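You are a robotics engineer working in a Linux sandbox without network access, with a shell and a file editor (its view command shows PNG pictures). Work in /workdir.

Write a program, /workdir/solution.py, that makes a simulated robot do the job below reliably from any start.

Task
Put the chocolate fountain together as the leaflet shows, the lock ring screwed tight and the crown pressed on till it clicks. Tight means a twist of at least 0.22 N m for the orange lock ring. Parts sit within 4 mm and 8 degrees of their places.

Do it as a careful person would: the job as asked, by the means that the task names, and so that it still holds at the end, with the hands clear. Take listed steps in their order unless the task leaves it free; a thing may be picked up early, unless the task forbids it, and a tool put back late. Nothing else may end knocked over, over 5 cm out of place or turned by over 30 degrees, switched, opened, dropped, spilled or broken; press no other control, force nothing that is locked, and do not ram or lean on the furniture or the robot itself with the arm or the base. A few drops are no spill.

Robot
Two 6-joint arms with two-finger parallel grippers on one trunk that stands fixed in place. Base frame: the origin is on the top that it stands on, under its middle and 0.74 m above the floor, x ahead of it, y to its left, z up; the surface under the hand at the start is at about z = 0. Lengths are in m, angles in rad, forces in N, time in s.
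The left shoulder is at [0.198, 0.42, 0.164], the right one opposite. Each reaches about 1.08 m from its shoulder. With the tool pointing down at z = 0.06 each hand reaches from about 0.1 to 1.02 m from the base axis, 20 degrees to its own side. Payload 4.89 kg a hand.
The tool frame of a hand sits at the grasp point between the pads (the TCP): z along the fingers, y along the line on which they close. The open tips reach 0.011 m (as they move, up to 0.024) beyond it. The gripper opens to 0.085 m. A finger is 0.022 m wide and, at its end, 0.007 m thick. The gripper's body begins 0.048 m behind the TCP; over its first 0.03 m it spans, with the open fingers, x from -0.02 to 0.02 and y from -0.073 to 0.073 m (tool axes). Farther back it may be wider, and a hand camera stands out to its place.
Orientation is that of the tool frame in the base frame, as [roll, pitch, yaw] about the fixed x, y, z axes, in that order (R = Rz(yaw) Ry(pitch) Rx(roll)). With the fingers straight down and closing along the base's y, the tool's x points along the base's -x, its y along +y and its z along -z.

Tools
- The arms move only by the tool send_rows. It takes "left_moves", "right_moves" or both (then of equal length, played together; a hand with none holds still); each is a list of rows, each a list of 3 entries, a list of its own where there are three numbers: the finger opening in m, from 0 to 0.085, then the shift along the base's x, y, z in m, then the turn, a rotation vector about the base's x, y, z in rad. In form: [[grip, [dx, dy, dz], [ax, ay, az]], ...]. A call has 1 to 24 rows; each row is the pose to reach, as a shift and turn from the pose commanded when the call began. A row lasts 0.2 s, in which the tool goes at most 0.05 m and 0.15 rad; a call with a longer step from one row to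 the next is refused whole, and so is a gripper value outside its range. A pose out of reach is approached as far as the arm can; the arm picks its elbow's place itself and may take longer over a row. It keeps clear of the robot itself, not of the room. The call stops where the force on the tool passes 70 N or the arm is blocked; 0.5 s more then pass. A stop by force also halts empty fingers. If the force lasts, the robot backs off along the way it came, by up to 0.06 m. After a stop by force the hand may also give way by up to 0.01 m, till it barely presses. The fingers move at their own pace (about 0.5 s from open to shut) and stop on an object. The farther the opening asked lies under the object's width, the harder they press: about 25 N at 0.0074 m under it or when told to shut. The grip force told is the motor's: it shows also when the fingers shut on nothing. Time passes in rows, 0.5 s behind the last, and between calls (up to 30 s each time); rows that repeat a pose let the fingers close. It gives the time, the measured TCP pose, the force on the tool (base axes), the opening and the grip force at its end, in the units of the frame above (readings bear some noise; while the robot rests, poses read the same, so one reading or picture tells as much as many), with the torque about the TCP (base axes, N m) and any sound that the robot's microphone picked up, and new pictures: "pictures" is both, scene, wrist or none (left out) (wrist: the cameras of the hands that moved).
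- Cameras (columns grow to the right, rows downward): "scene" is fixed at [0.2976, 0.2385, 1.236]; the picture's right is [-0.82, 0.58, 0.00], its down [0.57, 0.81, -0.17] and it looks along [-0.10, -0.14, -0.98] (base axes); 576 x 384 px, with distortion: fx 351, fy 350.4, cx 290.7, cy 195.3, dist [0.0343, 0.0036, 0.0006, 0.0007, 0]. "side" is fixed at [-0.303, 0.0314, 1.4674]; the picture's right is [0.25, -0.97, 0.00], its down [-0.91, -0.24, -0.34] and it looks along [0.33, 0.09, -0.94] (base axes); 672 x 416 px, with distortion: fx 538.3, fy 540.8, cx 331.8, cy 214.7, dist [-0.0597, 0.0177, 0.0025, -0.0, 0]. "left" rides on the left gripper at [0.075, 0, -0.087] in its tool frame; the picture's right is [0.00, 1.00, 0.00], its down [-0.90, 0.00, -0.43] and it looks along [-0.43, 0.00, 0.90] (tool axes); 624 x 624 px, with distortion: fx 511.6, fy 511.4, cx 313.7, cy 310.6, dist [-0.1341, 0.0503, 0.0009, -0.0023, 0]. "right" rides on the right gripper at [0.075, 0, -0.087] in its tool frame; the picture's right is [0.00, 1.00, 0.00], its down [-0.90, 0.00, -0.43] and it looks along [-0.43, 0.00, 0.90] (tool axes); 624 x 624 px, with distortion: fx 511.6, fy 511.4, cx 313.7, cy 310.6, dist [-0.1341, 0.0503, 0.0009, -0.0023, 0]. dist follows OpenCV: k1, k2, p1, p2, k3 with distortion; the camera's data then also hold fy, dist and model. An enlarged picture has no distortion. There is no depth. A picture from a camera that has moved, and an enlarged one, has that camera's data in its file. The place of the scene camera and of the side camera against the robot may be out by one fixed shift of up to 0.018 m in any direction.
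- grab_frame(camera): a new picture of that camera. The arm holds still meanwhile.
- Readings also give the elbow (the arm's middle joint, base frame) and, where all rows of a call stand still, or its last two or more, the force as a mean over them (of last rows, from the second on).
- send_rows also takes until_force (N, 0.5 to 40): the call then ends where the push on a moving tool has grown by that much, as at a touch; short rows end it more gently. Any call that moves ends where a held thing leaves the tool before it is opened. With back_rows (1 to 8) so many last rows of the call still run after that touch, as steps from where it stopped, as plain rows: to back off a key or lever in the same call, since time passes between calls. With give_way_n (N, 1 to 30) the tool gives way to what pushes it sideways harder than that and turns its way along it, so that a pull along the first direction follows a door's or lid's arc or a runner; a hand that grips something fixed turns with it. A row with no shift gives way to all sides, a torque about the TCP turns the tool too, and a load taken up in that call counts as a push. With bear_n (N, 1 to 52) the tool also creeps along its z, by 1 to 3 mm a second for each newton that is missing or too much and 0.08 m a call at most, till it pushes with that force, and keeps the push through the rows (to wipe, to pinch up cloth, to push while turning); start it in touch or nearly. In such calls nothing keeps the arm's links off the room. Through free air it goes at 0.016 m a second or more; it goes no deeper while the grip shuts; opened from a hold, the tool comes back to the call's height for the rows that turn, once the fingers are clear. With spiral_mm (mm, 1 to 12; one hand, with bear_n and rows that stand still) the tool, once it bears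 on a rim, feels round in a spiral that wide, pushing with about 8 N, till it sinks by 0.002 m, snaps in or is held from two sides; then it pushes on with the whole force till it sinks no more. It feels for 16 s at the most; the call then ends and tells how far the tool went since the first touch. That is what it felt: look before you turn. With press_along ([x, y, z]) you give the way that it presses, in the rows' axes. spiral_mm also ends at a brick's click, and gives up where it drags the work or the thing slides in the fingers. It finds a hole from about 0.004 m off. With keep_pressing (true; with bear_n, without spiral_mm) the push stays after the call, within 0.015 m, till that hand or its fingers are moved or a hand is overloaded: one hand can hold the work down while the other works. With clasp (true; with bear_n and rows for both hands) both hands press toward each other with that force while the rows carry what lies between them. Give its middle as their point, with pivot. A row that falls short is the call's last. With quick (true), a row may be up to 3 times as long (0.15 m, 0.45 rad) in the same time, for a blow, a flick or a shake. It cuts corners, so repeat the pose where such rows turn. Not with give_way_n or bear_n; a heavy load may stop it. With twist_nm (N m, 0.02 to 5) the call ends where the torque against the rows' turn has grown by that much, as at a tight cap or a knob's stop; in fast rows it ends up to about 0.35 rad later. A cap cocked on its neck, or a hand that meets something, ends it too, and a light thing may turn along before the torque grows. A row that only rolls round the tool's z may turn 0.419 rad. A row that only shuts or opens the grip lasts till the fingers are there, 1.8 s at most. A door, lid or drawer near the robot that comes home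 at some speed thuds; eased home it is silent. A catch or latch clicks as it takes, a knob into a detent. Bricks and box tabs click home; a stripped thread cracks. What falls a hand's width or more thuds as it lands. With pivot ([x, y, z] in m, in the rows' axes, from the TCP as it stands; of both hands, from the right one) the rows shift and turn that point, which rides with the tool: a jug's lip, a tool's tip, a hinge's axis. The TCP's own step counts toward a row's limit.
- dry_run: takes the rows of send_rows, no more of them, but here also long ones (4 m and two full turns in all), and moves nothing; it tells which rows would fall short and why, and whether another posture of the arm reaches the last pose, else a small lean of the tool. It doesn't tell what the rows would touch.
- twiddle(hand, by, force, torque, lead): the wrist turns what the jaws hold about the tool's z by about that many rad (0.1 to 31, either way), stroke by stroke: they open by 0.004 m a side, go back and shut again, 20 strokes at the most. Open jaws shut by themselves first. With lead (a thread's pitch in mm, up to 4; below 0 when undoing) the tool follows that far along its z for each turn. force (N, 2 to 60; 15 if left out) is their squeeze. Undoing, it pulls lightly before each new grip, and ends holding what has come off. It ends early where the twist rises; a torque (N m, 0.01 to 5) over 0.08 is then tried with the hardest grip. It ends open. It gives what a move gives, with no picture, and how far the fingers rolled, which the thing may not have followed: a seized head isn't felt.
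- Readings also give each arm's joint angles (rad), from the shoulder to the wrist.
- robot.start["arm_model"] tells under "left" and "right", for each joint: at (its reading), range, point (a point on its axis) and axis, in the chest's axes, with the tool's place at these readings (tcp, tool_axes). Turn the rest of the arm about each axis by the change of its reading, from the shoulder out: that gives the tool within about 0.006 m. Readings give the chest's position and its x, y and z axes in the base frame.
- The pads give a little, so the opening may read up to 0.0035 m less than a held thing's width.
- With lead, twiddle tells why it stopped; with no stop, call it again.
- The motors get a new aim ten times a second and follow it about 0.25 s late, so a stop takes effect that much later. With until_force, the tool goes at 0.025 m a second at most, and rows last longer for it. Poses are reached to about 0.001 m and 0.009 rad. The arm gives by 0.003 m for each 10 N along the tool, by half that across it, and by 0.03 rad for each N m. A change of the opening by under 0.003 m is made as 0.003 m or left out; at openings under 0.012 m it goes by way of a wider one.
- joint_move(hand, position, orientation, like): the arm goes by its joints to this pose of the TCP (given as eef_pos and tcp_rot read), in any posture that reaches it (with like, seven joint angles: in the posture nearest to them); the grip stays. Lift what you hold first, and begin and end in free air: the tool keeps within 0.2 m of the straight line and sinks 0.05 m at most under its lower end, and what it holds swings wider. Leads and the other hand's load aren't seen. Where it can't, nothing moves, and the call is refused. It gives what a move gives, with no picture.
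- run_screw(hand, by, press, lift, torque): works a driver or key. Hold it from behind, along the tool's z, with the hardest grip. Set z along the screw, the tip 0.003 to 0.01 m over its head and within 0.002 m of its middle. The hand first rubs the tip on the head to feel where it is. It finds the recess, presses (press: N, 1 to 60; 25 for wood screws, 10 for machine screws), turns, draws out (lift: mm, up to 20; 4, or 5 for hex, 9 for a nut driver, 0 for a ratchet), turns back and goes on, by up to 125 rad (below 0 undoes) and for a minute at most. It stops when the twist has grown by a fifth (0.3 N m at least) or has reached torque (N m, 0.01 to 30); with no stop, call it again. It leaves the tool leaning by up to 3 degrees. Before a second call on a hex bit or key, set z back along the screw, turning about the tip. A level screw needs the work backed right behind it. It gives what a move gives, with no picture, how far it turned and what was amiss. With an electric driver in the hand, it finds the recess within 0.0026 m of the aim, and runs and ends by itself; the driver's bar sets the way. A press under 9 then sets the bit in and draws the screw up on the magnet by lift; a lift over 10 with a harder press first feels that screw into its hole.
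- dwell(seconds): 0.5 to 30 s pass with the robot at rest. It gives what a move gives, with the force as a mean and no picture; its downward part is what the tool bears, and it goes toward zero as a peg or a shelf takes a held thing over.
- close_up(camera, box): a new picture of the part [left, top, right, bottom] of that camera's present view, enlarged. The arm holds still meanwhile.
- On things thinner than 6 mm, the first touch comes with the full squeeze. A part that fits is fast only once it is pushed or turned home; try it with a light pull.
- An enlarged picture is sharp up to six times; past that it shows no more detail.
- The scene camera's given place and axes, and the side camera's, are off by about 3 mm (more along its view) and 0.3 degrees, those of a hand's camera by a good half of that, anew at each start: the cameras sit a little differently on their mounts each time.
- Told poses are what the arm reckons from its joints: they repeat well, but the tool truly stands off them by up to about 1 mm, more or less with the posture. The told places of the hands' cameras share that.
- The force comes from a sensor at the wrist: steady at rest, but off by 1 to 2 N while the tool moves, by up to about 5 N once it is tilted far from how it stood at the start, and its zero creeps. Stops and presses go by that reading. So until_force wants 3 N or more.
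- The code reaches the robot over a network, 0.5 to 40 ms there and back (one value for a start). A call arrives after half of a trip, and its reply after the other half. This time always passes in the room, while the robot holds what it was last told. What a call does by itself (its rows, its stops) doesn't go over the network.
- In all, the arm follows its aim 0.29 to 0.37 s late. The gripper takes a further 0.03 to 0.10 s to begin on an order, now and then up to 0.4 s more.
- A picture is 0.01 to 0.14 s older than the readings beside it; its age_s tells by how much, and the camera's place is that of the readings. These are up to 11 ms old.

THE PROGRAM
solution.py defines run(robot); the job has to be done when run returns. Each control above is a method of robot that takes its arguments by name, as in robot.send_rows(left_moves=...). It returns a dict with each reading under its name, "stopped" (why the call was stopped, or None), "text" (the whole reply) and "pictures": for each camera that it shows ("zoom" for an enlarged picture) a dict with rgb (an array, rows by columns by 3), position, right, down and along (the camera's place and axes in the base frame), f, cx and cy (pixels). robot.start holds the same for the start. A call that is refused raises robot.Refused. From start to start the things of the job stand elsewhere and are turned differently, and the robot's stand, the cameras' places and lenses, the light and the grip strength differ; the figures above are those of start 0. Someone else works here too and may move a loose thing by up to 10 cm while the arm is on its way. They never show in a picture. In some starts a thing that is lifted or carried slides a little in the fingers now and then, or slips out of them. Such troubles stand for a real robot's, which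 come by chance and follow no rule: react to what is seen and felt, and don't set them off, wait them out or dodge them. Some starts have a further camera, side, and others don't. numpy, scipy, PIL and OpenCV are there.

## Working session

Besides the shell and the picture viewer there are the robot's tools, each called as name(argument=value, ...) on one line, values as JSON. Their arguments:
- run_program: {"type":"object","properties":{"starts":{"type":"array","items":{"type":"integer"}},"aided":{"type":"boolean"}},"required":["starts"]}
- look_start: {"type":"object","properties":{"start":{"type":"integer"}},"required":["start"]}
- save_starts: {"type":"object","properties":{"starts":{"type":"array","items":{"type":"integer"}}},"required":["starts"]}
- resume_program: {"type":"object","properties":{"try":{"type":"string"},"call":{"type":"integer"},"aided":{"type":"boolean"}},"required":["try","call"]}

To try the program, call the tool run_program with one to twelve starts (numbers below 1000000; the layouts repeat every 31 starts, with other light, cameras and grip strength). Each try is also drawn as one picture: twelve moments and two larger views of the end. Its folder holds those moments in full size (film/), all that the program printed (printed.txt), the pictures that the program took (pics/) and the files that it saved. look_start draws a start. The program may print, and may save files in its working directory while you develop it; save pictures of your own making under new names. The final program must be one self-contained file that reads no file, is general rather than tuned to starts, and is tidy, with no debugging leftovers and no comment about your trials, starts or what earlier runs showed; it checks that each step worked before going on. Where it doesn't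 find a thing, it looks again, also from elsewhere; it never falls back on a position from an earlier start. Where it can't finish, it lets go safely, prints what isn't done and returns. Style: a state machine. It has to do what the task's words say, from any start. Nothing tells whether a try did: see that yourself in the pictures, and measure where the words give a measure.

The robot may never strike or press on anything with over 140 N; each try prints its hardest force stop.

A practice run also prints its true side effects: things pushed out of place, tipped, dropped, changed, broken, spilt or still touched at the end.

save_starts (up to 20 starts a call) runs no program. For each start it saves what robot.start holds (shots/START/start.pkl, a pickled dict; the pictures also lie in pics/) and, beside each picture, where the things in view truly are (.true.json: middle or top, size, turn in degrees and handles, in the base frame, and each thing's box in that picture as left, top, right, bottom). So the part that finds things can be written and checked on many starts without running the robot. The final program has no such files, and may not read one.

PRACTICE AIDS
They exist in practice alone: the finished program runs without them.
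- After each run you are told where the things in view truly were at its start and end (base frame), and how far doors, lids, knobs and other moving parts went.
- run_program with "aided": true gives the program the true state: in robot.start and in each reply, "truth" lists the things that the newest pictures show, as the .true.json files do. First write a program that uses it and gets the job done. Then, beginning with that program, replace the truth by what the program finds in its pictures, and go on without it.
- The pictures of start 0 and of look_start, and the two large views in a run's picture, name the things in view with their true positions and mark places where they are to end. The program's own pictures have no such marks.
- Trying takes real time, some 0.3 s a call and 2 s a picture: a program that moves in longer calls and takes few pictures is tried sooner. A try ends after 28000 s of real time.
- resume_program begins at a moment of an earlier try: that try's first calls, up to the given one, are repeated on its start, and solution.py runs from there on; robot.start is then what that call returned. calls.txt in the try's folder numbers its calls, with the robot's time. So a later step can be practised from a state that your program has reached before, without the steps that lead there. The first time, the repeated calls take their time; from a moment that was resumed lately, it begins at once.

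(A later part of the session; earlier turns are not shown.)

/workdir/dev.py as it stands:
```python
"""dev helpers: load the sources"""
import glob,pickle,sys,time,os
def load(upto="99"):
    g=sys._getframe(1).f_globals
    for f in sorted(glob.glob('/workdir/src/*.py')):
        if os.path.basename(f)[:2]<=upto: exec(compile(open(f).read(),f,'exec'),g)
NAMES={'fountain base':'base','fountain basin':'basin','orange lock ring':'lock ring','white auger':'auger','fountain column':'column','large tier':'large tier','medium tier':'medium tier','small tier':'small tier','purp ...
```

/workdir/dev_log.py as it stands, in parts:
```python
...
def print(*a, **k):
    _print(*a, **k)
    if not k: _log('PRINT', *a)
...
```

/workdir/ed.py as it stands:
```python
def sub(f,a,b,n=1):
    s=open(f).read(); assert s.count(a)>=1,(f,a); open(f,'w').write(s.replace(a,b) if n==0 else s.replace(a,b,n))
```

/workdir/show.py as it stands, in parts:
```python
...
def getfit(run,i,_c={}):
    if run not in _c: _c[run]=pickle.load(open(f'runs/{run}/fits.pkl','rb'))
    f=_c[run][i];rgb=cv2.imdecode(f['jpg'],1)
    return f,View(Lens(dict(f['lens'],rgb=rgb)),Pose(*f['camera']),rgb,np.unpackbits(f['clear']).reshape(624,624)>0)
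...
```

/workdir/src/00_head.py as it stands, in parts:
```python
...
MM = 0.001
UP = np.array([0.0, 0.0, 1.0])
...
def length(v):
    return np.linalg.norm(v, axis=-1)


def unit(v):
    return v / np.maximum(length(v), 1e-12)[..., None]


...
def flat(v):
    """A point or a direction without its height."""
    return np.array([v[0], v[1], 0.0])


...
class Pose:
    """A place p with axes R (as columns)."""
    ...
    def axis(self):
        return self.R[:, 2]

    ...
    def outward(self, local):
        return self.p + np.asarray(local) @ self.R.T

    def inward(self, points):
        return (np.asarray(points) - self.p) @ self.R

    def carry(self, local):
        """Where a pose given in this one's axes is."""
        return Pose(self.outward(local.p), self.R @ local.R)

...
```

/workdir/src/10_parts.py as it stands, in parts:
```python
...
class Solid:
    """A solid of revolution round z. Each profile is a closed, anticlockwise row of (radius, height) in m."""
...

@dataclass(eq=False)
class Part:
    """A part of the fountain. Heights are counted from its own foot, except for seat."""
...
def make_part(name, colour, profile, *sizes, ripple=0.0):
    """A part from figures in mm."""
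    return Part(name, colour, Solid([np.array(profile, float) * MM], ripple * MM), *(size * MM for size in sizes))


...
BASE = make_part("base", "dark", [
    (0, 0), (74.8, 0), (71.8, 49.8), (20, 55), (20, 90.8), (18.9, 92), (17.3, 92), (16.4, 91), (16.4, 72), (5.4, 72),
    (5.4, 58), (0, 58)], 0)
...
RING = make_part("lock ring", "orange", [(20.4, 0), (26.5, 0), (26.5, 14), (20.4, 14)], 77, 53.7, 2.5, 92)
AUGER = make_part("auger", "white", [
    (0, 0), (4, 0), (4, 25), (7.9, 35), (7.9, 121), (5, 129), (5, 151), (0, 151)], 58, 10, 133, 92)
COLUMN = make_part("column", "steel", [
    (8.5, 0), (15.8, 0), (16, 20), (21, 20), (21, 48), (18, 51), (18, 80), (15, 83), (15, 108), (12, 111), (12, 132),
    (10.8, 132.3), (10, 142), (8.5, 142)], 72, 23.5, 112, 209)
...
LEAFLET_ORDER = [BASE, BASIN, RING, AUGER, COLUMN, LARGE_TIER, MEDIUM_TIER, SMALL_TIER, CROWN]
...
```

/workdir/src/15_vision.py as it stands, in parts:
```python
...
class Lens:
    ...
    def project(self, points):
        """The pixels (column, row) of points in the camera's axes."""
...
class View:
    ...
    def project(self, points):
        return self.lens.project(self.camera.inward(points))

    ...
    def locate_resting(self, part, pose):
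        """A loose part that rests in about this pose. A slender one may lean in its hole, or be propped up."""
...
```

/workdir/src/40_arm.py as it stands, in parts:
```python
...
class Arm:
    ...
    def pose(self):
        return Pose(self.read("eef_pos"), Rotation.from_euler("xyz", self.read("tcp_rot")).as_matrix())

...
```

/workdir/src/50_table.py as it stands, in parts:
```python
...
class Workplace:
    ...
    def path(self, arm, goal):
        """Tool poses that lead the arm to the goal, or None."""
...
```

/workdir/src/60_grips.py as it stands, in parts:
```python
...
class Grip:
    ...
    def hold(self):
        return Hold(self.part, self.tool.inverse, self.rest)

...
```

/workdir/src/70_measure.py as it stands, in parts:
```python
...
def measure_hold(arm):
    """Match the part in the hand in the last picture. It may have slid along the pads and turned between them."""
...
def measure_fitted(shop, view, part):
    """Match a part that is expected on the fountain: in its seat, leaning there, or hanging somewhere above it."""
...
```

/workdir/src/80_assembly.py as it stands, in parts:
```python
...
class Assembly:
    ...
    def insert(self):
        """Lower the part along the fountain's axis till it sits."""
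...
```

View /workdir/m2.png

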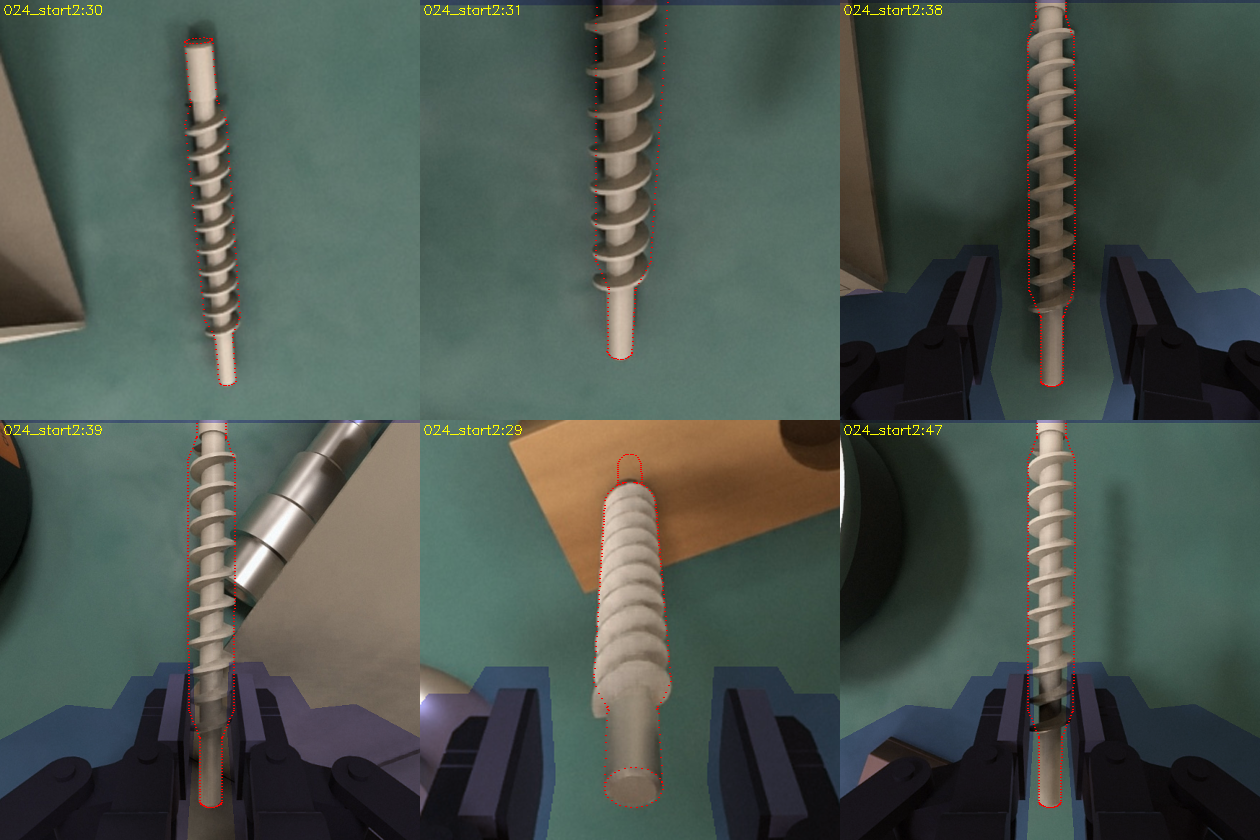

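```bash
cd /workdir && grep -h "auger: fitted" runs/02*/log.txt /dev/null | awk '{print $7}' | tr '\n' ' '; echo; for r in runs/02[2-4]*; do grep -A1 "^== grasp auger" $r/log.txt | grep -o " w0[0-9.]*" | tr '\n' ' '; echo -n "$(basename $r) "; grep "fit#.*auger" $r/log.txt | tail -1 | grep -o "lean.*"; done; cat t_fit.py t_hold.py
```

```text
3.4 0.2 0.3 5.4 6.3 0.3 1.6 0.7 5.8 5.2 6.1 0.2 6.5 0.6 6.3 5.3 0.2 0.2 2.3 0.1 0.2 4.9 0.1 6.4 0.1 
 w0.01 022_start124 lean=6.1 true_err [-0.5  0.5  1. ] tilt 7
 w0.0096 022_start135 lean=0.2 true_err [0.4 0.4 1.5] tilt 0
 w0.01 022_start140 lean=6.5 true_err [ 0.  -0.6 -1. ] tilt 6
 w0.0097 022_start141 lean=0.6 true_err [-0.3  0.3 -0.7] tilt 1
 w0.0099 022_start151 lean=6.3 true_err [-0.6  0.2 -0.3] tilt 6
 w0.0096 022_start154 lean=5.3 true_err [ 1.5  0.5 -0.5] tilt 5
 w0.0099 022_start163 lean=0.2 true_err [-0.2 -0.5 -1.4] tilt 0
 w0.0099 022_start166 lean=0.2 true_err [ 0.4  0.1 -1.5] tilt 0
 w0.0099 022_start171 lean=2.3 true_err [-0.6  2.8  1.6] tilt 3
 w0.0096 022_start172 lean=0.1 true_err [-0.1 -0.1 -1.4] tilt 0
 w0.01 022_start185 lean=0.2 true_err [-0.   0.1 -0.6] tilt 0
 w0.0096 022_start26 lean=4.9 true_err [-0.2  0.5  0.8] tilt 6
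023_start1 lean=0.4 true_err [ 1.5  0.5 -0.5] tilt 0
023_start2 lean=0.1 true_err [ 0.8 -0.7 -0.5] tilt 0
023_start3 lean=0.1 true_err [ 0.8 -0.1 -0.5] tilt 0
023_start4 lean=0.3 true_err [-0.1 -0.5 -0.5] tilt 0
023_start5 lean=0.1 true_err [ 0.1 -0.5 -0.5] tilt 0
023_start6 lean=0.3 true_err [ 0.9 -1.8 -0.5] tilt 0
024_start1 lean=1.1 true_err [-2.2 -0.1 -0.5] tilt 0
 w0.0099  w0.0159 024_start2 lean=89.9 true_err [0.1 0.5 0.9] tilt 91
 w0.01 024_start3 lean=90.0 true_err [ 1.1 -8.4 -0.1] tilt 90
 w0.0101  w0.0101 024_start4 lean=0.1 true_err [-0.4  0.2 -1.9] tilt 0
 w0.01  w0.0157  w0.0151  w0.0097 024_start5 lean=6.4 true_err [-0.2 -0.6 -0.6] tilt 7
 w0.0101  w0.0097 024_start6 lean=0.1 true_err [-1.4  0.1 -1.1] tilt 0
 w0.0096  w0.0096 024_start7 lean=0.3 true_err [-0.1 -1.   2.5] tilt 0
 w0.01 024_start9 lean=90.0 true_err [ 0.7 -1.7 -0.1] tilt 90
"""re-run measure_fitted on logged pictures"""
from show import *
load('70')
P={p.name:p for p in LEAFLET_ORDER}
class A: pass
for r in sorted(sum((glob.glob(f'runs/{p}*') for p in sys.argv[1:]),[])):
    r=r[5:]
    if not os.path.exists(f'runs/{r}/fits.pkl'): continue
    F=pickle.load(open(f'runs/{r}/fits.pkl','rb'));line=r
    for i in [i for i,f in enumerate(F) if f['who']=='measure_fitted']:
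        f,v=getfit(r,i);part=P[f['name']];s=A();b=flat(f['first'][0]);s.places={BASE:Pose(b)};s.fitted=LEAFLET_ORDER[:LEAFLET_ORDER.index(part)]
        try: m=measure_fitted(s,v,part)
        except Setback as e: line+=f' | {e}';continue
        err=(m.pose.outward(part.solid.height/2*UP)-f['truth']['centre'])*1000 if f['truth'] else np.zeros(3)+99
        if m.edges<.65 or np.abs(err).max()>1.6 or length(s.places[BASE].p-b)>.0015: line+=f"\n   {i} {part.name} e={m.edges:.2f} c={m.colour:.2f} {err.round(1)} lean {np.degrees(m.pose.lean):.1f}/{f['truth'] and f['truth']['tilt']} shift {((s.places[BASE].p-b)*1000).round(1)[:2]}"
    print(line)
"""re-run measure_hold on logged pictures: t_hold.py name runs..."""
from show import *
load('70')
P={p.name:p for p in LEAFLET_ORDER}
name=sys.argv[1];part=P[name]
class A: pass
MOUNT=Pose(np.array([.075,0,-.087]),Rotation.from_matrix(np.array([[0,1,0],[-.9,0,-.43],[-.43,0,.9]]).T).as_matrix())
for r in sorted(sum((glob.glob(f'runs/{p}*') for p in sys.argv[2:]),[])):
    r=r[5:]
    if not os.path.exists(f'runs/{r}/fits.pkl'): continue
    F=pickle.load(open(f'runs/{r}/fits.pkl','rb'))
    for i in [i for i,f in enumerate(F) if f['who']=='measure_hold' and f['name']==name][::2][:3]:
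        f,v=getfit(r,i);a=A();a.hold=A();a.hold.part=part;a.held_pose=Pose(*f['first']);a.view=lambda c:v;a.unshaded=lambda:0
        a.pose=v.camera.carry(MOUNT.relate(Pose(np.zeros(3))))
        t=time.time();m=measure_hold(a)
        print(r,i,f['truth']['tilt'],f"e={m.edges:.2f} c={m.colour:.2f} d={m.doubt*1000:.1f} {((m.pose.outward(part.solid.height/2*UP)-f['truth']['centre'])*1000).round(1)} lean {np.degrees(m.pose.lean):.1f} {time.time()-t:.1f}s")
```

```bash
cd /workdir && for r in 4 5 6; do grep -n "fit#.*auger" runs/024_start$r/log.txt | cut -d' ' -f4- | cut -c1-175; echo; done
```

```text
fit#21 locate_resting auger e=0.82 c=0.97 d=0.32 p=[ 414.2 -244.1    6. ] moved=[ 0.8  1.2 -0. ] lean=0.0 true_err [ 0.2 -0.1 -0.5] tilt 0
fit#22 locate_resting auger e=0.65 c=0.60 d=0.31 p=[ 413.6 -243.5    5.9] moved=[-0.6  0.6 -0.1] lean=0.0 true_err [-0.4  0.5 -0.6] tilt 0
fit#23 locate_resting auger e=0.66 c=0.86 d=0.40 p=[ 554.3 -401.8    7.9] moved=[-1.1 -0.   2.2] lean=90.0 true_err [-0.6 -0.1 -0.1] tilt 90
fit#24 locate_resting auger e=0.71 c=0.94 d=1.85 p=[ 555.2 -402.     7.3] moved=[ 0.9 -0.3 -0.6] lean=89.1 true_err [ 0.3 -0.2  0.4] tilt 90
fit#25 locate_resting auger e=0.76 c=0.68 d=0.30 p=[ 556.3 -402.2    7.9] moved=[ 1.1 -0.1  0.7] lean=90.0 true_err [ 1.4 -0.5 -0.1] tilt 90
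fit#26 measure_hold auger e=0.39 c=0.79 d=0.43 p=[289.2  44.  113.2] moved=[-0.5  0.9  0.4] lean=0.3 true_err [0.1 0.7 2.7] tilt 1
fit#27 measure_hold auger e=0.43 c=0.79 d=0.43 p=[288.4  44.2 113. ] moved=[-0.5  0.9  0.4] lean=0.5 true_err [-1.   0.9  3.5] tilt 1
fit#30 measure_fitted auger e=0.68 c=0.11 d=0.94 p=[283.4  51.2  56.6] moved=[-1.2 -0.6 -1.4] lean=0.1 true_err [-0.4  0.2 -1.9] tilt 0

fit#33 locate_resting auger e=0.79 c=1.00 d=0.32 p=[ 447.5 -246.1    6. ] moved=[-0.9 -1.  -0. ] lean=0.0 true_err [-0.5 -0.1 -0.5] tilt 0
fit#34 locate_resting auger e=0.65 c=0.62 d=0.33 p=[ 447.6 -246.1    6. ] moved=[ 0.1  0.  -0. ] lean=0.0 true_err [-0.4 -0.1 -0.5] tilt 0
fit#35 locate_resting auger e=0.23 c=0.12 d=0.68 p=[ 637.6 -278.9    6. ] moved=[16.2  9.5 -0.1] lean=0.0 true_err [106.6 -12.9  73.5] tilt 90
fit#36 locate_resting auger e=0.21 c=0.07 d=0.87 p=[ 671.4 -294.3    6.6] moved=[17.1 -8.7  0.4] lean=7.4 true_err [132.6 -34.   73.4] tilt 90
fit#37 locate_resting auger e=0.76 c=0.71 d=0.40 p=[ 522.6 -341.2    7.9] moved=[ 0.9 -1.2 -0. ] lean=90.0 true_err [ 1.6 -0.3 -0.1] tilt 90
fit#38 locate_resting auger e=0.70 c=0.79 d=0.27 p=[ 521.  -340.     7.9] moved=[-1.6  1.2  0. ] lean=90.0 true_err [-0.1  0.9 -0.1] tilt 90
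fit#39 locate_resting auger e=0.65 c=0.65 d=0.23 p=[ 520.9 -339.3    7.9] moved=[-0.1  0.7  0. ] lean=90.0 true_err [-0.1  1.5 -0.1] tilt 90
fit#40 measure_hold auger e=0.65 c=0.52 d=0.38 p=[433.3 191.5  92.7] moved=[-0.1  0.   0.1] lean=89.4 true_err [-1.3  1.9  0.5] tilt 90
fit#41 locate_resting auger e=0.72 c=0.97 d=1.94 p=[436.5 187.2   4.4] moved=[ 2.2 -3.8 -3.9] lean=87.9 true_err [ 1.9 -2.4 -0.9] tilt 90
fit#42 locate_resting auger e=0.80 c=1.00 d=0.28 p=[435.1 189.1   7.9] moved=[-1.4  2.   3.5] lean=90.0 true_err [ 0.5 -0.4 -0.1] tilt 90
fit#43 locate_resting auger e=0.72 c=0.97 d=1.88 p=[435.5 188.9   5.8] moved=[ 0.4 -0.2 -2.1] lean=86.7 true_err [ 0.9 -0.8  2.1] tilt 90
fit#44 locate_resting auger e=0.78 c=1.00 d=0.29 p=[435.3 188.8   7.9] moved=[-0.2 -0.1  2.1] lean=90.0 true_err [ 0.6 -0.8 -0.1] tilt 90
fit#45 locate_resting auger e=0.68 c=0.97 d=1.92 p=[435.6 188.7   5.4] moved=[ 0.3 -0.1 -2.5] lean=86.9 true_err [ 0.9 -1.   1.5] tilt 90
fit#46 locate_resting auger e=0.78 c=1.00 d=0.29 p=[435.8 189.    7.9] moved=[0.2 0.3 2.5] lean=90.0 true_err [ 1.  -0.6 -0.1] tilt 90
fit#47 locate_resting auger e=0.68 c=0.91 d=0.32 p=[435.4 188.8   7.9] moved=[-0.4 -0.2  0. ] lean=90.0 true_err [ 0.7 -0.8 -0.1] tilt 90
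fit#48 locate_resting auger e=0.81 c=1.00 d=1.00 p=[435.1 189.7   6.6] moved=[-0.3  0.9 -1.3] lean=89.2 true_err [ 0.4  0.1 -0.3] tilt 90
fit#49 measure_hold auger e=0.43 c=-0.09 d=0.51 p=[204.5  -2.4 112.2] moved=[-0.1  0.   0.2] lean=0.5 true_err [-1.  -1.8  3.7] tilt 0
fit#52 measure_fitted auger e=0.74 c=0.37 d=0.92 p=[203.2  -3.7  57.4] moved=[-0.3 -0.1 -0.6] lean=6.4 true_err [-0.2 -0.6 -0.6] tilt 7

fit#33 locate_resting auger e=0.74 c=0.88 d=0.34 p=[463.9 -86.6   6. ] moved=[-0.2  0.6  0. ] lean=0.0 true_err [-1.1  0.4 -0.5] tilt 0
fit#34 locate_resting auger e=0.66 c=0.53 d=0.31 p=[463.4 -86.5   5.9] moved=[-0.5  0.1 -0.1] lean=0.0 true_err [-1.6  0.5 -0.6] tilt 0
fit#35 locate_resting auger e=0.57 c=-0.01 d=0.49 p=[560.1 114.7   6. ] moved=[ 9.  14.2 -0. ] lean=0.0 true_err [  1.1 -37.3  73.5] tilt 90
fit#36 locate_resting auger e=0.75 c=0.89 d=0.37 p=[549.3  75.6   7.9] moved=[ 0.2 -0.8  0. ] lean=90.0 true_err [-1.4 -1.3 -0.1] tilt 90
fit#37 locate_resting auger e=0.66 c=0.91 d=0.37 p=[548.8  72.5   7.9] moved=[-0.5 -3.1  0. ] lean=90.0 true_err [-1.8 -4.4 -0.1] tilt 90
fit#38 locate_resting auger e=0.71 c=0.84 d=1.85 p=[549.   75.7   6. ] moved=[ 0.2  3.1 -1.9] lean=89.3 true_err [-1.6 -1.3 -1. ] tilt 90
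fit#39 locate_resting auger e=0.73 c=1.00 d=0.31 p=[549.3  75.2   7.9] moved=[ 0.3 -0.5  1.9] lean=90.0 true_err [-1.4 -1.8 -0.1] tilt 90
fit#40 measure_hold auger e=0.41 c=0.08 d=0.42 p=[368.2 207.6 142.3] moved=[ 0.1  0.1 -0.2] lean=0.1 true_err [0.2 0.5 1.8] tilt 1
fit#43 measure_fitted auger e=0.70 c=0.69 d=1.05 p=[353.7 194.2  57.4] moved=[-0.2  0.3 -0.6] lean=0.1 true_err [-1.4  0.1 -1.1] tilt 0
```

```bash
cd /workdir && python3 - <<'E'
from ed import sub
sub('src/10_parts.py','''@dataclass(eq=False)
class Part:''','''class Screw(Solid):
    """A core with thin flights round it. They fill its outline only where it is seen nearly along its axis."""

    STEEP = 0.75

    def __init__(self, envelope, core):
        super().__init__([envelope])
        self.envelope, self.core = Solid([envelope]), Solid([core])

    def outline(self, eye, count):
        pieces = []
        for solid, steep in ((self.envelope, True), (self.core, False)):
            points, tangents = solid.outline(eye, count)
            shows = (np.abs(unit(eye - points)[:, 2]) > self.STEEP) == steep
            pieces.append((points[shows], tangents[shows]))
        return tuple(np.vstack(both) for both in zip(*pieces))

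    def surface(self, eye):
        return self.core.surface(eye)


@dataclass(eq=False)
class Part:''')
sub('src/10_parts.py','''AUGER = make_part("auger", "white", [
    (0, 0), (4, 0), (4, 25), (7.9, 35), (7.9, 121), (5, 129), (5, 151), (0, 151)], 58, 10, 133, 92)
''','''AUGER = make_part("auger", "white", [
    (0, 0), (4, 0), (4, 25), (7.9, 35), (7.9, 121), (5, 129), (5, 151), (0, 151)], 58, 10, 133, 92)
AUGER.solid = Screw(AUGER.solid.profiles[0], np.array([(0, 0), (4, 0), (4, 127), (5, 127), (5, 151), (0, 151)]) * MM)
''')
E
cat > t_aug2.py <<'E'
"""refit all logged auger pictures: t_aug2.py [python expr to exec]"""
from show import *
load('70')
from multiprocessing import Pool
cv2.setNumThreads(1)
class A: pass
MOUNT=Pose(np.array([.075,0,-.087]),Rotation.from_matrix(np.array([[0,1,0],[-.9,0,-.43],[-.43,0,.9]]).T).as_matrix())
if len(sys.argv)>1: exec(sys.argv[1])
def one(r):
    F=pickle.load(open(f'runs/{r}/fits.pkl','rb'));out=[]
    for i,f in enumerate(F):
        if f['name']!='auger' or not f['truth']: continue
        f,v=getfit(r,i);first=Pose(*f['first']);c=np.array(f['truth']['centre'])
        if f['who']=='locate_resting':
            if length(first.outward(.0755*UP)-c)>.03: continue
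            m=v.locate_resting(AUGER,first)
        elif f['who']=='measure_hold':
            a=A();a.hold=A();a.hold.part=AUGER;a.held_pose=first;a.view=lambda c:v;a.unshaded=lambda:0;a.pose=v.camera.carry(MOUNT.inverse);m=measure_hold(a)
        else:
            s=A();s.places={BASE:Pose(flat(first.p))};s.fitted=LEAFLET_ORDER[:3];m=measure_fitted(s,v,AUGER)
        e=m.pose.outward(.0755*UP)-c;al=e@m.pose.axis
        out.append((f['who']+('/lying' if f['truth']['tilt']>45 else ''),r,i,m.edges,m.colour,al*1000,length(e-al*m.pose.axis)*1000,abs(np.degrees(m.pose.lean)-f['truth']['tilt']),m.pose.axis@Pose(*f['pose']).axis))
    return out
if __name__=='__main__':
    R=sum(Pool(2).map(one,[r[5:] for r in sorted(glob.glob('runs/02[2-9]*')) if os.path.exists(r+'/fits.pkl')],1),[])
    for k in sorted({r[0] for r in R}):
        X=np.array([r[3:] for r in R if r[0]==k])
        print(f"{k:22s} n={len(X):3d} e {np.percentile(X[:,0],[0,10,50]).round(2)} c {np.percentile(X[:,1],[0,10,50]).round(2)} along {np.percentile(abs(X[:,2]),[50,90,100]).round(1)} across {np.percentile(X[:,3],[50,90,100]).round(1)} lean {np.percentile(X[:,4],[50,90,100]).round(1)} flips {(X[:,5]<0).sum()}")
        if os.environ.get('V') and os.environ['V'] in k:
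            for r in R:
                if r[0]==k: print('    ',r[1],r[2],np.round(r[3:],2))
E
export OMP_NUM_THREADS=1; for s in 0 0.6 0.75 0.85 0.93; do echo STEEP $s; python3 t_aug2.py "Screw.STEEP=$s"; done
```

```text
STEEP 0
locate_resting         n= 40 e [0.62 0.67 0.74] c [0.24 0.58 0.96] along [0.5 0.6 0.6] across [0.6 1.4 4.8] lean [0.  0.  1.1] flips 0
locate_resting/lying   n= 66 e [0.42 0.5  0.62] c [0.44 0.73 0.9 ] along [ 1.2  9.4 15.6] across [ 1.2  2.9 15.9] lean [ 0.   4.  13.3] flips 0
measure_fitted         n= 15 e [0.63 0.64 0.68] c [-0.07  0.18  0.32] along [0.9 1.5 1.5] across [0.7 1.8 2.6] lean [0.3 0.8 1.1] flips 0
measure_hold           n= 25 e [0.24 0.26 0.45] c [-0.3  -0.05  0.34] along [1.8 3.1 3.8] across [0.6 1.1 2.1] lean [0.4 0.7 0.9] flips 0
measure_hold/lying     n= 10 e [0.3  0.3  0.36] c [0.45 0.57 0.61] along [0.3 0.7 2.4] across [1.3 1.7 1.9] lean [1.5 1.9 2.2] flips 0
STEEP 0.6
locate_resting         n= 40 e [0.62 0.67 0.74] c [0.24 0.58 0.96] along [0.5 0.6 0.6] across [0.6 1.4 4.8] lean [0.  0.  1.1] flips 0
locate_resting/lying   n= 66 e [0.43 0.51 0.63] c [0.46 0.75 0.9 ] along [ 1.4  9.9 20.5] across [ 1.2  1.9 10.8] lean [0.  3.3 9.7] flips 0
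measure_fitted         n= 15 e [0.42 0.58 0.67] c [-0.07  0.17  0.4 ] along [1.4 1.9 2.9] across [0.6 3.3 8. ] lean [0.4 1.8 5.7] flips 0
measure_hold           n= 25 e [0.24 0.26 0.45] c [-0.3  -0.05  0.34] along [1.8 3.1 3.8] across [0.6 1.1 2.1] lean [0.4 0.7 0.9] flips 0
measure_hold/lying     n= 10 e [0.34 0.36 0.51] c [0.45 0.46 0.49] along [0.4 1.  1.6] across [1.8 2.1 2.4] lean [1.7 2.1 2.4] flips 0
STEEP 0.75
locate_resting         n= 40 e [0.65 0.67 0.75] c [0.24 0.6  0.96] along [0.5 0.6 0.6] across [0.7 1.5 4.8] lean [0.  0.  1.1] flips 0
locate_resting/lying   n= 66 e [0.42 0.51 0.61] c [0.48 0.66 0.89] along [ 1.4 10.2 20.6] across [ 1.3  2.9 28.6] lean [ 0.   4.2 23.3] flips 0
measure_fitted         n= 15 e [0.37 0.39 0.51] c [-0.05  0.24  0.42] along [ 1.2  5.5 33. ] across [0.9 3.5 7.8] lean [0.5 2.4 4.9] flips 0
measure_hold           n= 25 e [0.24 0.27 0.46] c [-0.3  -0.05  0.34] along [1.8 3.1 3.8] across [0.6 1.1 2.1] lean [0.4 0.7 0.9] flips 0
measure_hold/lying     n= 10 e [0.34 0.36 0.51] c [0.45 0.46 0.49] along [0.4 1.  1.6] across [1.8 2.1 2.4] lean [1.7 2.1 2.4] flips 0
STEEP 0.85
locate_resting         n= 40 e [0.48 0.54 0.74] c [0.22 0.6  0.9 ] along [0.5 0.6 0.6] across [0.7 1.5 4.8] lean [0.  0.  1.1] flips 0
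locate_resting/lying   n= 66 e [0.41 0.5  0.59] c [0.47 0.66 0.86] along [ 1.3  9.4 20.6] across [ 1.3  4.1 24.2] lean [ 0.   5.9 20.5] flips 0
measure_fitted         n= 15 e [0.34 0.38 0.44] c [-0.21  0.11  0.24] along [ 0.8  1.5 22. ] across [ 1.1  5.5 10.9] lean [0.4 2.4 5.7] flips 0
measure_hold           n= 25 e [0.27 0.3  0.53] c [-0.26 -0.03  0.33] along [1.8 3.2 3.8] across [0.7 1.1 2.1] lean [0.4 0.7 0.9] flips 0
measure_hold/lying     n= 10 e [0.34 0.36 0.5 ] c [0.34 0.44 0.48] along [0.4 1.  1.6] across [1.8 2.1 2.4] lean [1.7 2.1 2.4] flips 0
STEEP 0.93
locate_resting         n= 40 e [0.31 0.33 0.51] c [0.04 0.37 0.65] along [0.5 0.6 1.1] across [ 2.8 10.  15.7] lean [0.  2.6 5.8] flips 0
locate_resting/lying   n= 66 e [0.41 0.46 0.56] c [0.38 0.48 0.85] along [ 1.3  9.5 20.6] across [ 1.3  5.4 24.2] lean [ 0.   7.3 20.5] flips 0
measure_fitted         n= 15 e [0.34 0.38 0.41] c [-0.21  0.11  0.24] along [ 0.8  1.5 22. ] across [1.3 4.7 6. ] lean [0.4 3.6 5.7] flips 0
measure_hold           n= 25 e [0.12 0.18 0.32] c [-0.36 -0.21 -0.05] along [1.8 3.2 3.8] across [0.7 1.1 2.2] lean [0.3 0.8 0.9] flips 0
measure_hold/lying     n= 10 e [0.34 0.36 0.5 ] c [0.34 0.44 0.48] along [0.4 1.  1.6] across [1.8 2.1 2.4] lean [1.7 2.1 2.4] flips 0
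```

```bash
cd /workdir && cat > /tmp/v.py <<'E'
import sys;sys.path.insert(0,'/workdir')
from show import *
def unroll(run,i):
    f,v=getfit(run,i);pose=Pose(*f['pose']);eye=pose.inward(v.camera.p);side=unit(np.cross(UP,eye))
    z,s=np.meshgrid(np.arange(-10,161,.125)*MM,np.arange(-12,12,.125)*MM)
    px=v.project(pose.outward(z[...,None]*UP+s[...,None]*side)).astype(np.float32)
    im=cv2.remap(v.rgb,px,None,cv2.INTER_CUBIC)
    for k in range(0,160,10): im[:8,(k+10)*8]=255,255,0
    for r in (-8,-5,-4,4,5,8): im[(r+12)*8,::8]=255,0,0
    cv2.putText(im,f'{run}:{i}',(3,24),0,.45,(255,255,0));return im
cv2.imwrite('m.png',np.vstack([unroll(*a) for a in [('024_start2',30),('024_start2',38),('024_start2',47),('024_start5',39),('024_start4',25)]])[...,::-1])
E
python3 /tmp/v.py
```

```text
(no output)
```

View /workdir/m.png

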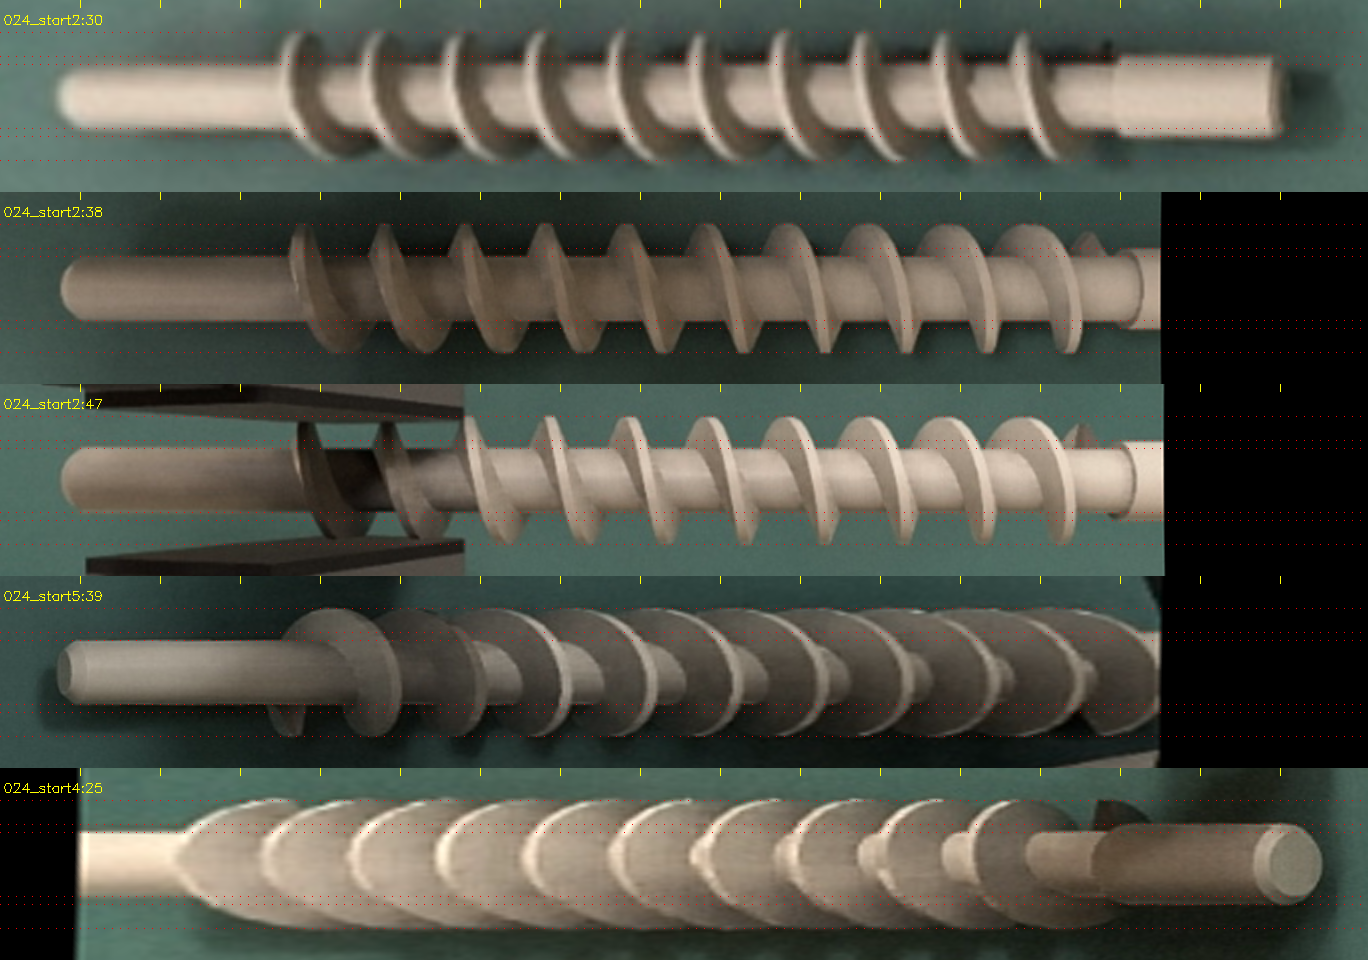

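```bash
cd /workdir && python3 - <<'E'
from ed import sub
sub('src/10_parts.py','(4, 127), (5, 127), (5, 151), (0, 151)]) * MM','(4, 130), (5, 130), (5, 150.5), (0, 150.5)]) * MM')
sub('src/10_parts.py','(0, 0), (4, 0), (4, 25), (7.9, 35), (7.9, 121), (5, 129), (5, 151), (0, 151)]','(0, 0), (4, 0), (4, 25), (7.9, 33), (7.9, 122), (5, 129), (5, 150.5), (0, 150.5)]')
sub('src/10_parts.py','STEEP = 0.75','STEEP = 0.5')
E
export OMP_NUM_THREADS=1; V=resting/lying python3 t_aug2.py | awk '/^  /{ if ($0 ~ /\[/) print }!/^  /' | sed -E 's/ +/ /g' | awk '{printf "%s |", $0; if (NR%2==0) print ""}'
```

```text
locate_resting n= 40 e [0.66 0.68 0.76] c [0.26 0.6 0.96] along [0.5 0.5 0.7] across [0.7 1.6 3.4] lean [0. 0. 3.] flips 0 |locate_resting/lying n= 66 e [0.43 0.51 0.6 ] c [0.48 0.74 0.9 ] along [ 1.4 9.4 17.5] across [ 1.3 2.1 28.4] lean [ 0. 1.4 23.2] flips 0 |
 024_start2 30 [0.7 0.93 0.69 0.39 0. 1. ] | 024_start2 31 [0.62 0.74 7.75 0.44 0. 1. ] |
 024_start2 36 [0.79 0.88 0.18 0.69 0. 1. ] | 024_start2 37 [0.72 0.8 0.83 0.47 0. 1. ] |
 024_start2 38 [0.74 0.71 0.77 0.3 0. 1. ] | 024_start3 23 [ 0.43 0.88 11.15 2.41 0. 0.92] |
 024_start3 24 [0.65 0.92 1.61 2.99 0. 1. ] | 024_start3 25 [ 0.52 0.77 -6.47 1.32 0. 1. ] |
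 024_start3 26 [ 0.54 0.88 -17.48 1.32 0. 1. ] | 024_start3 27 [ 0.58 0.81 -4.81 1.33 0. 1. ] |
 024_start3 28 [ 0.65 0.93 -10.85 1.3 1.53 1. ] | 024_start3 29 [ 0.52 0.82 -5.98 1.36 0. 1. ] |
 024_start3 30 [ 0.59 0.86 -9.71 1.38 1.33 1. ] | 024_start3 31 [ 0.56 0.48 2.1 28.35 23.23 0.93] |
 024_start3 32 [ 0.56 0.8 -15.1 1.39 0. 1. ] | 024_start3 33 [ 0.54 0.8 -5.32 1.39 0. 0.99] |
 024_start3 34 [ 0.56 0.74 -8.93 1.39 0. 1. ] | 024_start3 37 [0.67 0.92 0.33 1.44 0. 1. ] |
 024_start3 38 [ 0.61 0.8 -6.52 1.15 0. 1. ] | 024_start3 39 [ 0.6 0.9 -8.9 1.38 4.31 1. ] |
 024_start3 40 [ 0.55 0.84 -2.3 1.22 0. 1. ] | 024_start3 41 [ 0.56 0.8 -14.69 1.32 0. 1. ] |
 024_start3 42 [ 0.53 0.74 -5.04 1.43 0. 0.99] | 024_start3 43 [ 0.47 0.71 -9.07 0.92 0. 1. ] |
 024_start3 46 [0.65 0.92 0.59 1.76 0. 1. ] | 024_start3 47 [ 0.53 0.78 -6.57 1.24 0. 1. ] |
 024_start3 48 [ 0.58 0.5 -10.39 1.17 0. 1. ] | 024_start4 23 [0.65 1. 0.94 0.33 0. 1. ] |
 024_start4 24 [ 0.65 1. -0.57 0.16 0. 1. ] | 024_start4 25 [ 0.81 0.79 -0.48 1.36 0.61 1. ] |
 024_start5 37 [ 0.8 0.88 -0.03 1.58 0. 1. ] | 024_start5 38 [0.74 0.88 0.89 0.17 0. 1. ] |
 024_start5 39 [0.62 0.65 2.09 0.28 0. 1. ] | 024_start5 41 [ 0.6 0.97 -3.46 0.46 0. 1. ] |
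 024_start5 42 [0.83 1. 0.87 0.85 1.42 1. ] | 024_start5 43 [0.66 0.94 1.15 0.42 0. 1. ] |
 024_start5 44 [0.84 1. 0.47 0.72 1.39 1. ] | 024_start5 45 [ 0.59 0.97 -2.16 0.26 0. 1. ] |
 024_start5 46 [0.83 1. 0.62 0.85 1.57 1. ] | 024_start5 47 [ 0.6 0.97 -2.81 0.24 0. 1. ] |
 024_start5 48 [ 0.84 1. -0.35 1.28 0.88 1. ] | 024_start6 36 [ 0.78 1. -1.2 1.16 0. 1. ] |
 024_start6 37 [ 0.63 0.97 -3.87 1.29 0. 1. ] | 024_start6 38 [0.69 0.94 1.29 1.8 0.62 1. ] |
 024_start6 39 [ 0.76 1. -1.42 1.18 0. 1. ] | 024_start7 31 [ 0.57 1. -0.51 0.35 0. 1. ] |
 024_start7 36 [ 0.5 0.69 -0.05 0.71 0. 1. ] | 024_start7 37 [0.48 0.82 3.62 0.63 0. 1. ] |
 024_start7 38 [ 0.64 0.88 -3.03 11.67 9.7 0.98] | 024_start7 39 [0.49 0.76 0.3 0.42 0. 1. ] |
 024_start7 40 [ 0.43 0.9 -8.3 0.61 0. 0.96] | 024_start7 41 [0.77 0.95 0.43 0.47 0. 1. ] |
 024_start7 42 [ 0.65 1. -0.06 0.11 0. 1. ] | 024_start7 43 [0.77 0.86 1.46 2.31 0.21 1. ] |
 024_start9 35 [ 0.56 0.97 -0.01 0.14 0. 1. ] | 024_start9 36 [0.83 0.84 0.78 0.11 0. 1. ] |
 024_start9 37 [0.58 0.89 0.29 0.25 0. 1. ] | 024_start9 38 [0.57 0.92 1.08 2.06 0.77 1. ] |
 024_start9 39 [0.6 0.9 1.19 1.68 0.49 1. ] | 024_start9 40 [0.54 0.92 1.29 1.83 0.61 1. ] |
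 024_start9 41 [0.52 0.9 1.28 2.04 0. 1. ] | 024_start9 42 [0.5 0.9 1.11 1.74 0. 1. ] |
 024_start9 43 [0.55 0.9 1.11 1.33 0. 1. ] | 024_start9 44 [0.54 0.9 0.99 1.55 0. 1. ] |
 024_start9 45 [0.56 0.92 1.44 2.49 0.59 1. ] | 024_start9 46 [0.59 0.92 1.48 1.93 0.75 1. ] |
measure_fitted n= 15 e [0.59 0.61 0.67] c [-0.01 0.2 0.34] along [1.4 1.6 1.7] across [0.8 2. 2.6] lean [0.6 0.9 1.1] flips 0 |measure_hold n= 25 e [0.14 0.17 0.34] c [-0.21 -0.01 0.37] along [2. 3.1 3.8] across [0.8 1.3 2.5] lean [0.4 0.8 0.9] flips 0 |
measure_hold/lying n= 10 e [0.42 0.43 0.64] c [0.43 0.46 0.5 ] along [0.2 0.7 1.8] across [0.8 1.4 1.5] lean [1.4 1.7 2.1] flips 0 |
```

```bash
cd /workdir && python3 show.py 024_start3:25f 024_start3:26f 024_start2:31f 024_start5:41f 024_start7:37f 024_start7:38f 024_start4:26f 024_start5:49f 024_start6:40f; grep -h "measure_hold auger" runs/02[0-4]*/log.txt | awk '{print $4,$5}' | tr '\n' ' '; grep -h "auger: it can't be made" runs/02[0-3]*/log.txt | wc -l
```

```text
e=0.77 c=0.26 e=0.58 c=0.31 e=0.76 c=-0.02 e=0.67 c=0.03 e=0.77 c=0.22 e=0.75 c=0.28 e=0.86 c=0.44 e=0.66 c=0.56 e=0.57 c=-0.11 e=0.61 c=-0.03 e=0.49 c=0.23 e=0.52 c=0.21 e=0.68 c=-0.18 e=0.48 c=-0.28 e=0.71 c=0.22 e=0.76 c=0.27 e=0.80 c=0.34 e=0.67 c=0.26 e=0.65 c=0.05 e=0.76 c=0.05 e=0.77 c=0.20 e=0.82 c=0.20 e=0.89 c=-0.20 e=0.81 c=0.26 e=0.72 c=0.40 e=0.76 c=0.35 e=0.68 c=0.23 e=0.70 c=0.24 e=0.86 c=-0.27 e=0.84 c=0.21 e=0.80 c=0.25 e=0.67 c=0.51 e=0.31 c=0.63 e=0.31 c=0.62 e=0.34 c=0.57 e=0.37 c=0.56 e=0.35 c=0.58 e=0.37 c=0.59 e=0.40 c=0.58 e=0.46 c=0.62 e=0.48 c=0.80 e=0.39 c=0.79 e=0.43 c=0.79 e=0.65 c=0.52 e=0.43 c=-0.09 e=0.41 c=0.08 e=0.28 c=0.70 e=0.25 c=0.70 e=0.27 c=0.70 e=0.26 c=0.69 e=0.23 c=0.68 e=0.27 c=0.68 e=0.29 c=0.68 e=0.27 c=0.72 e=0.29 c=0.01 0
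```

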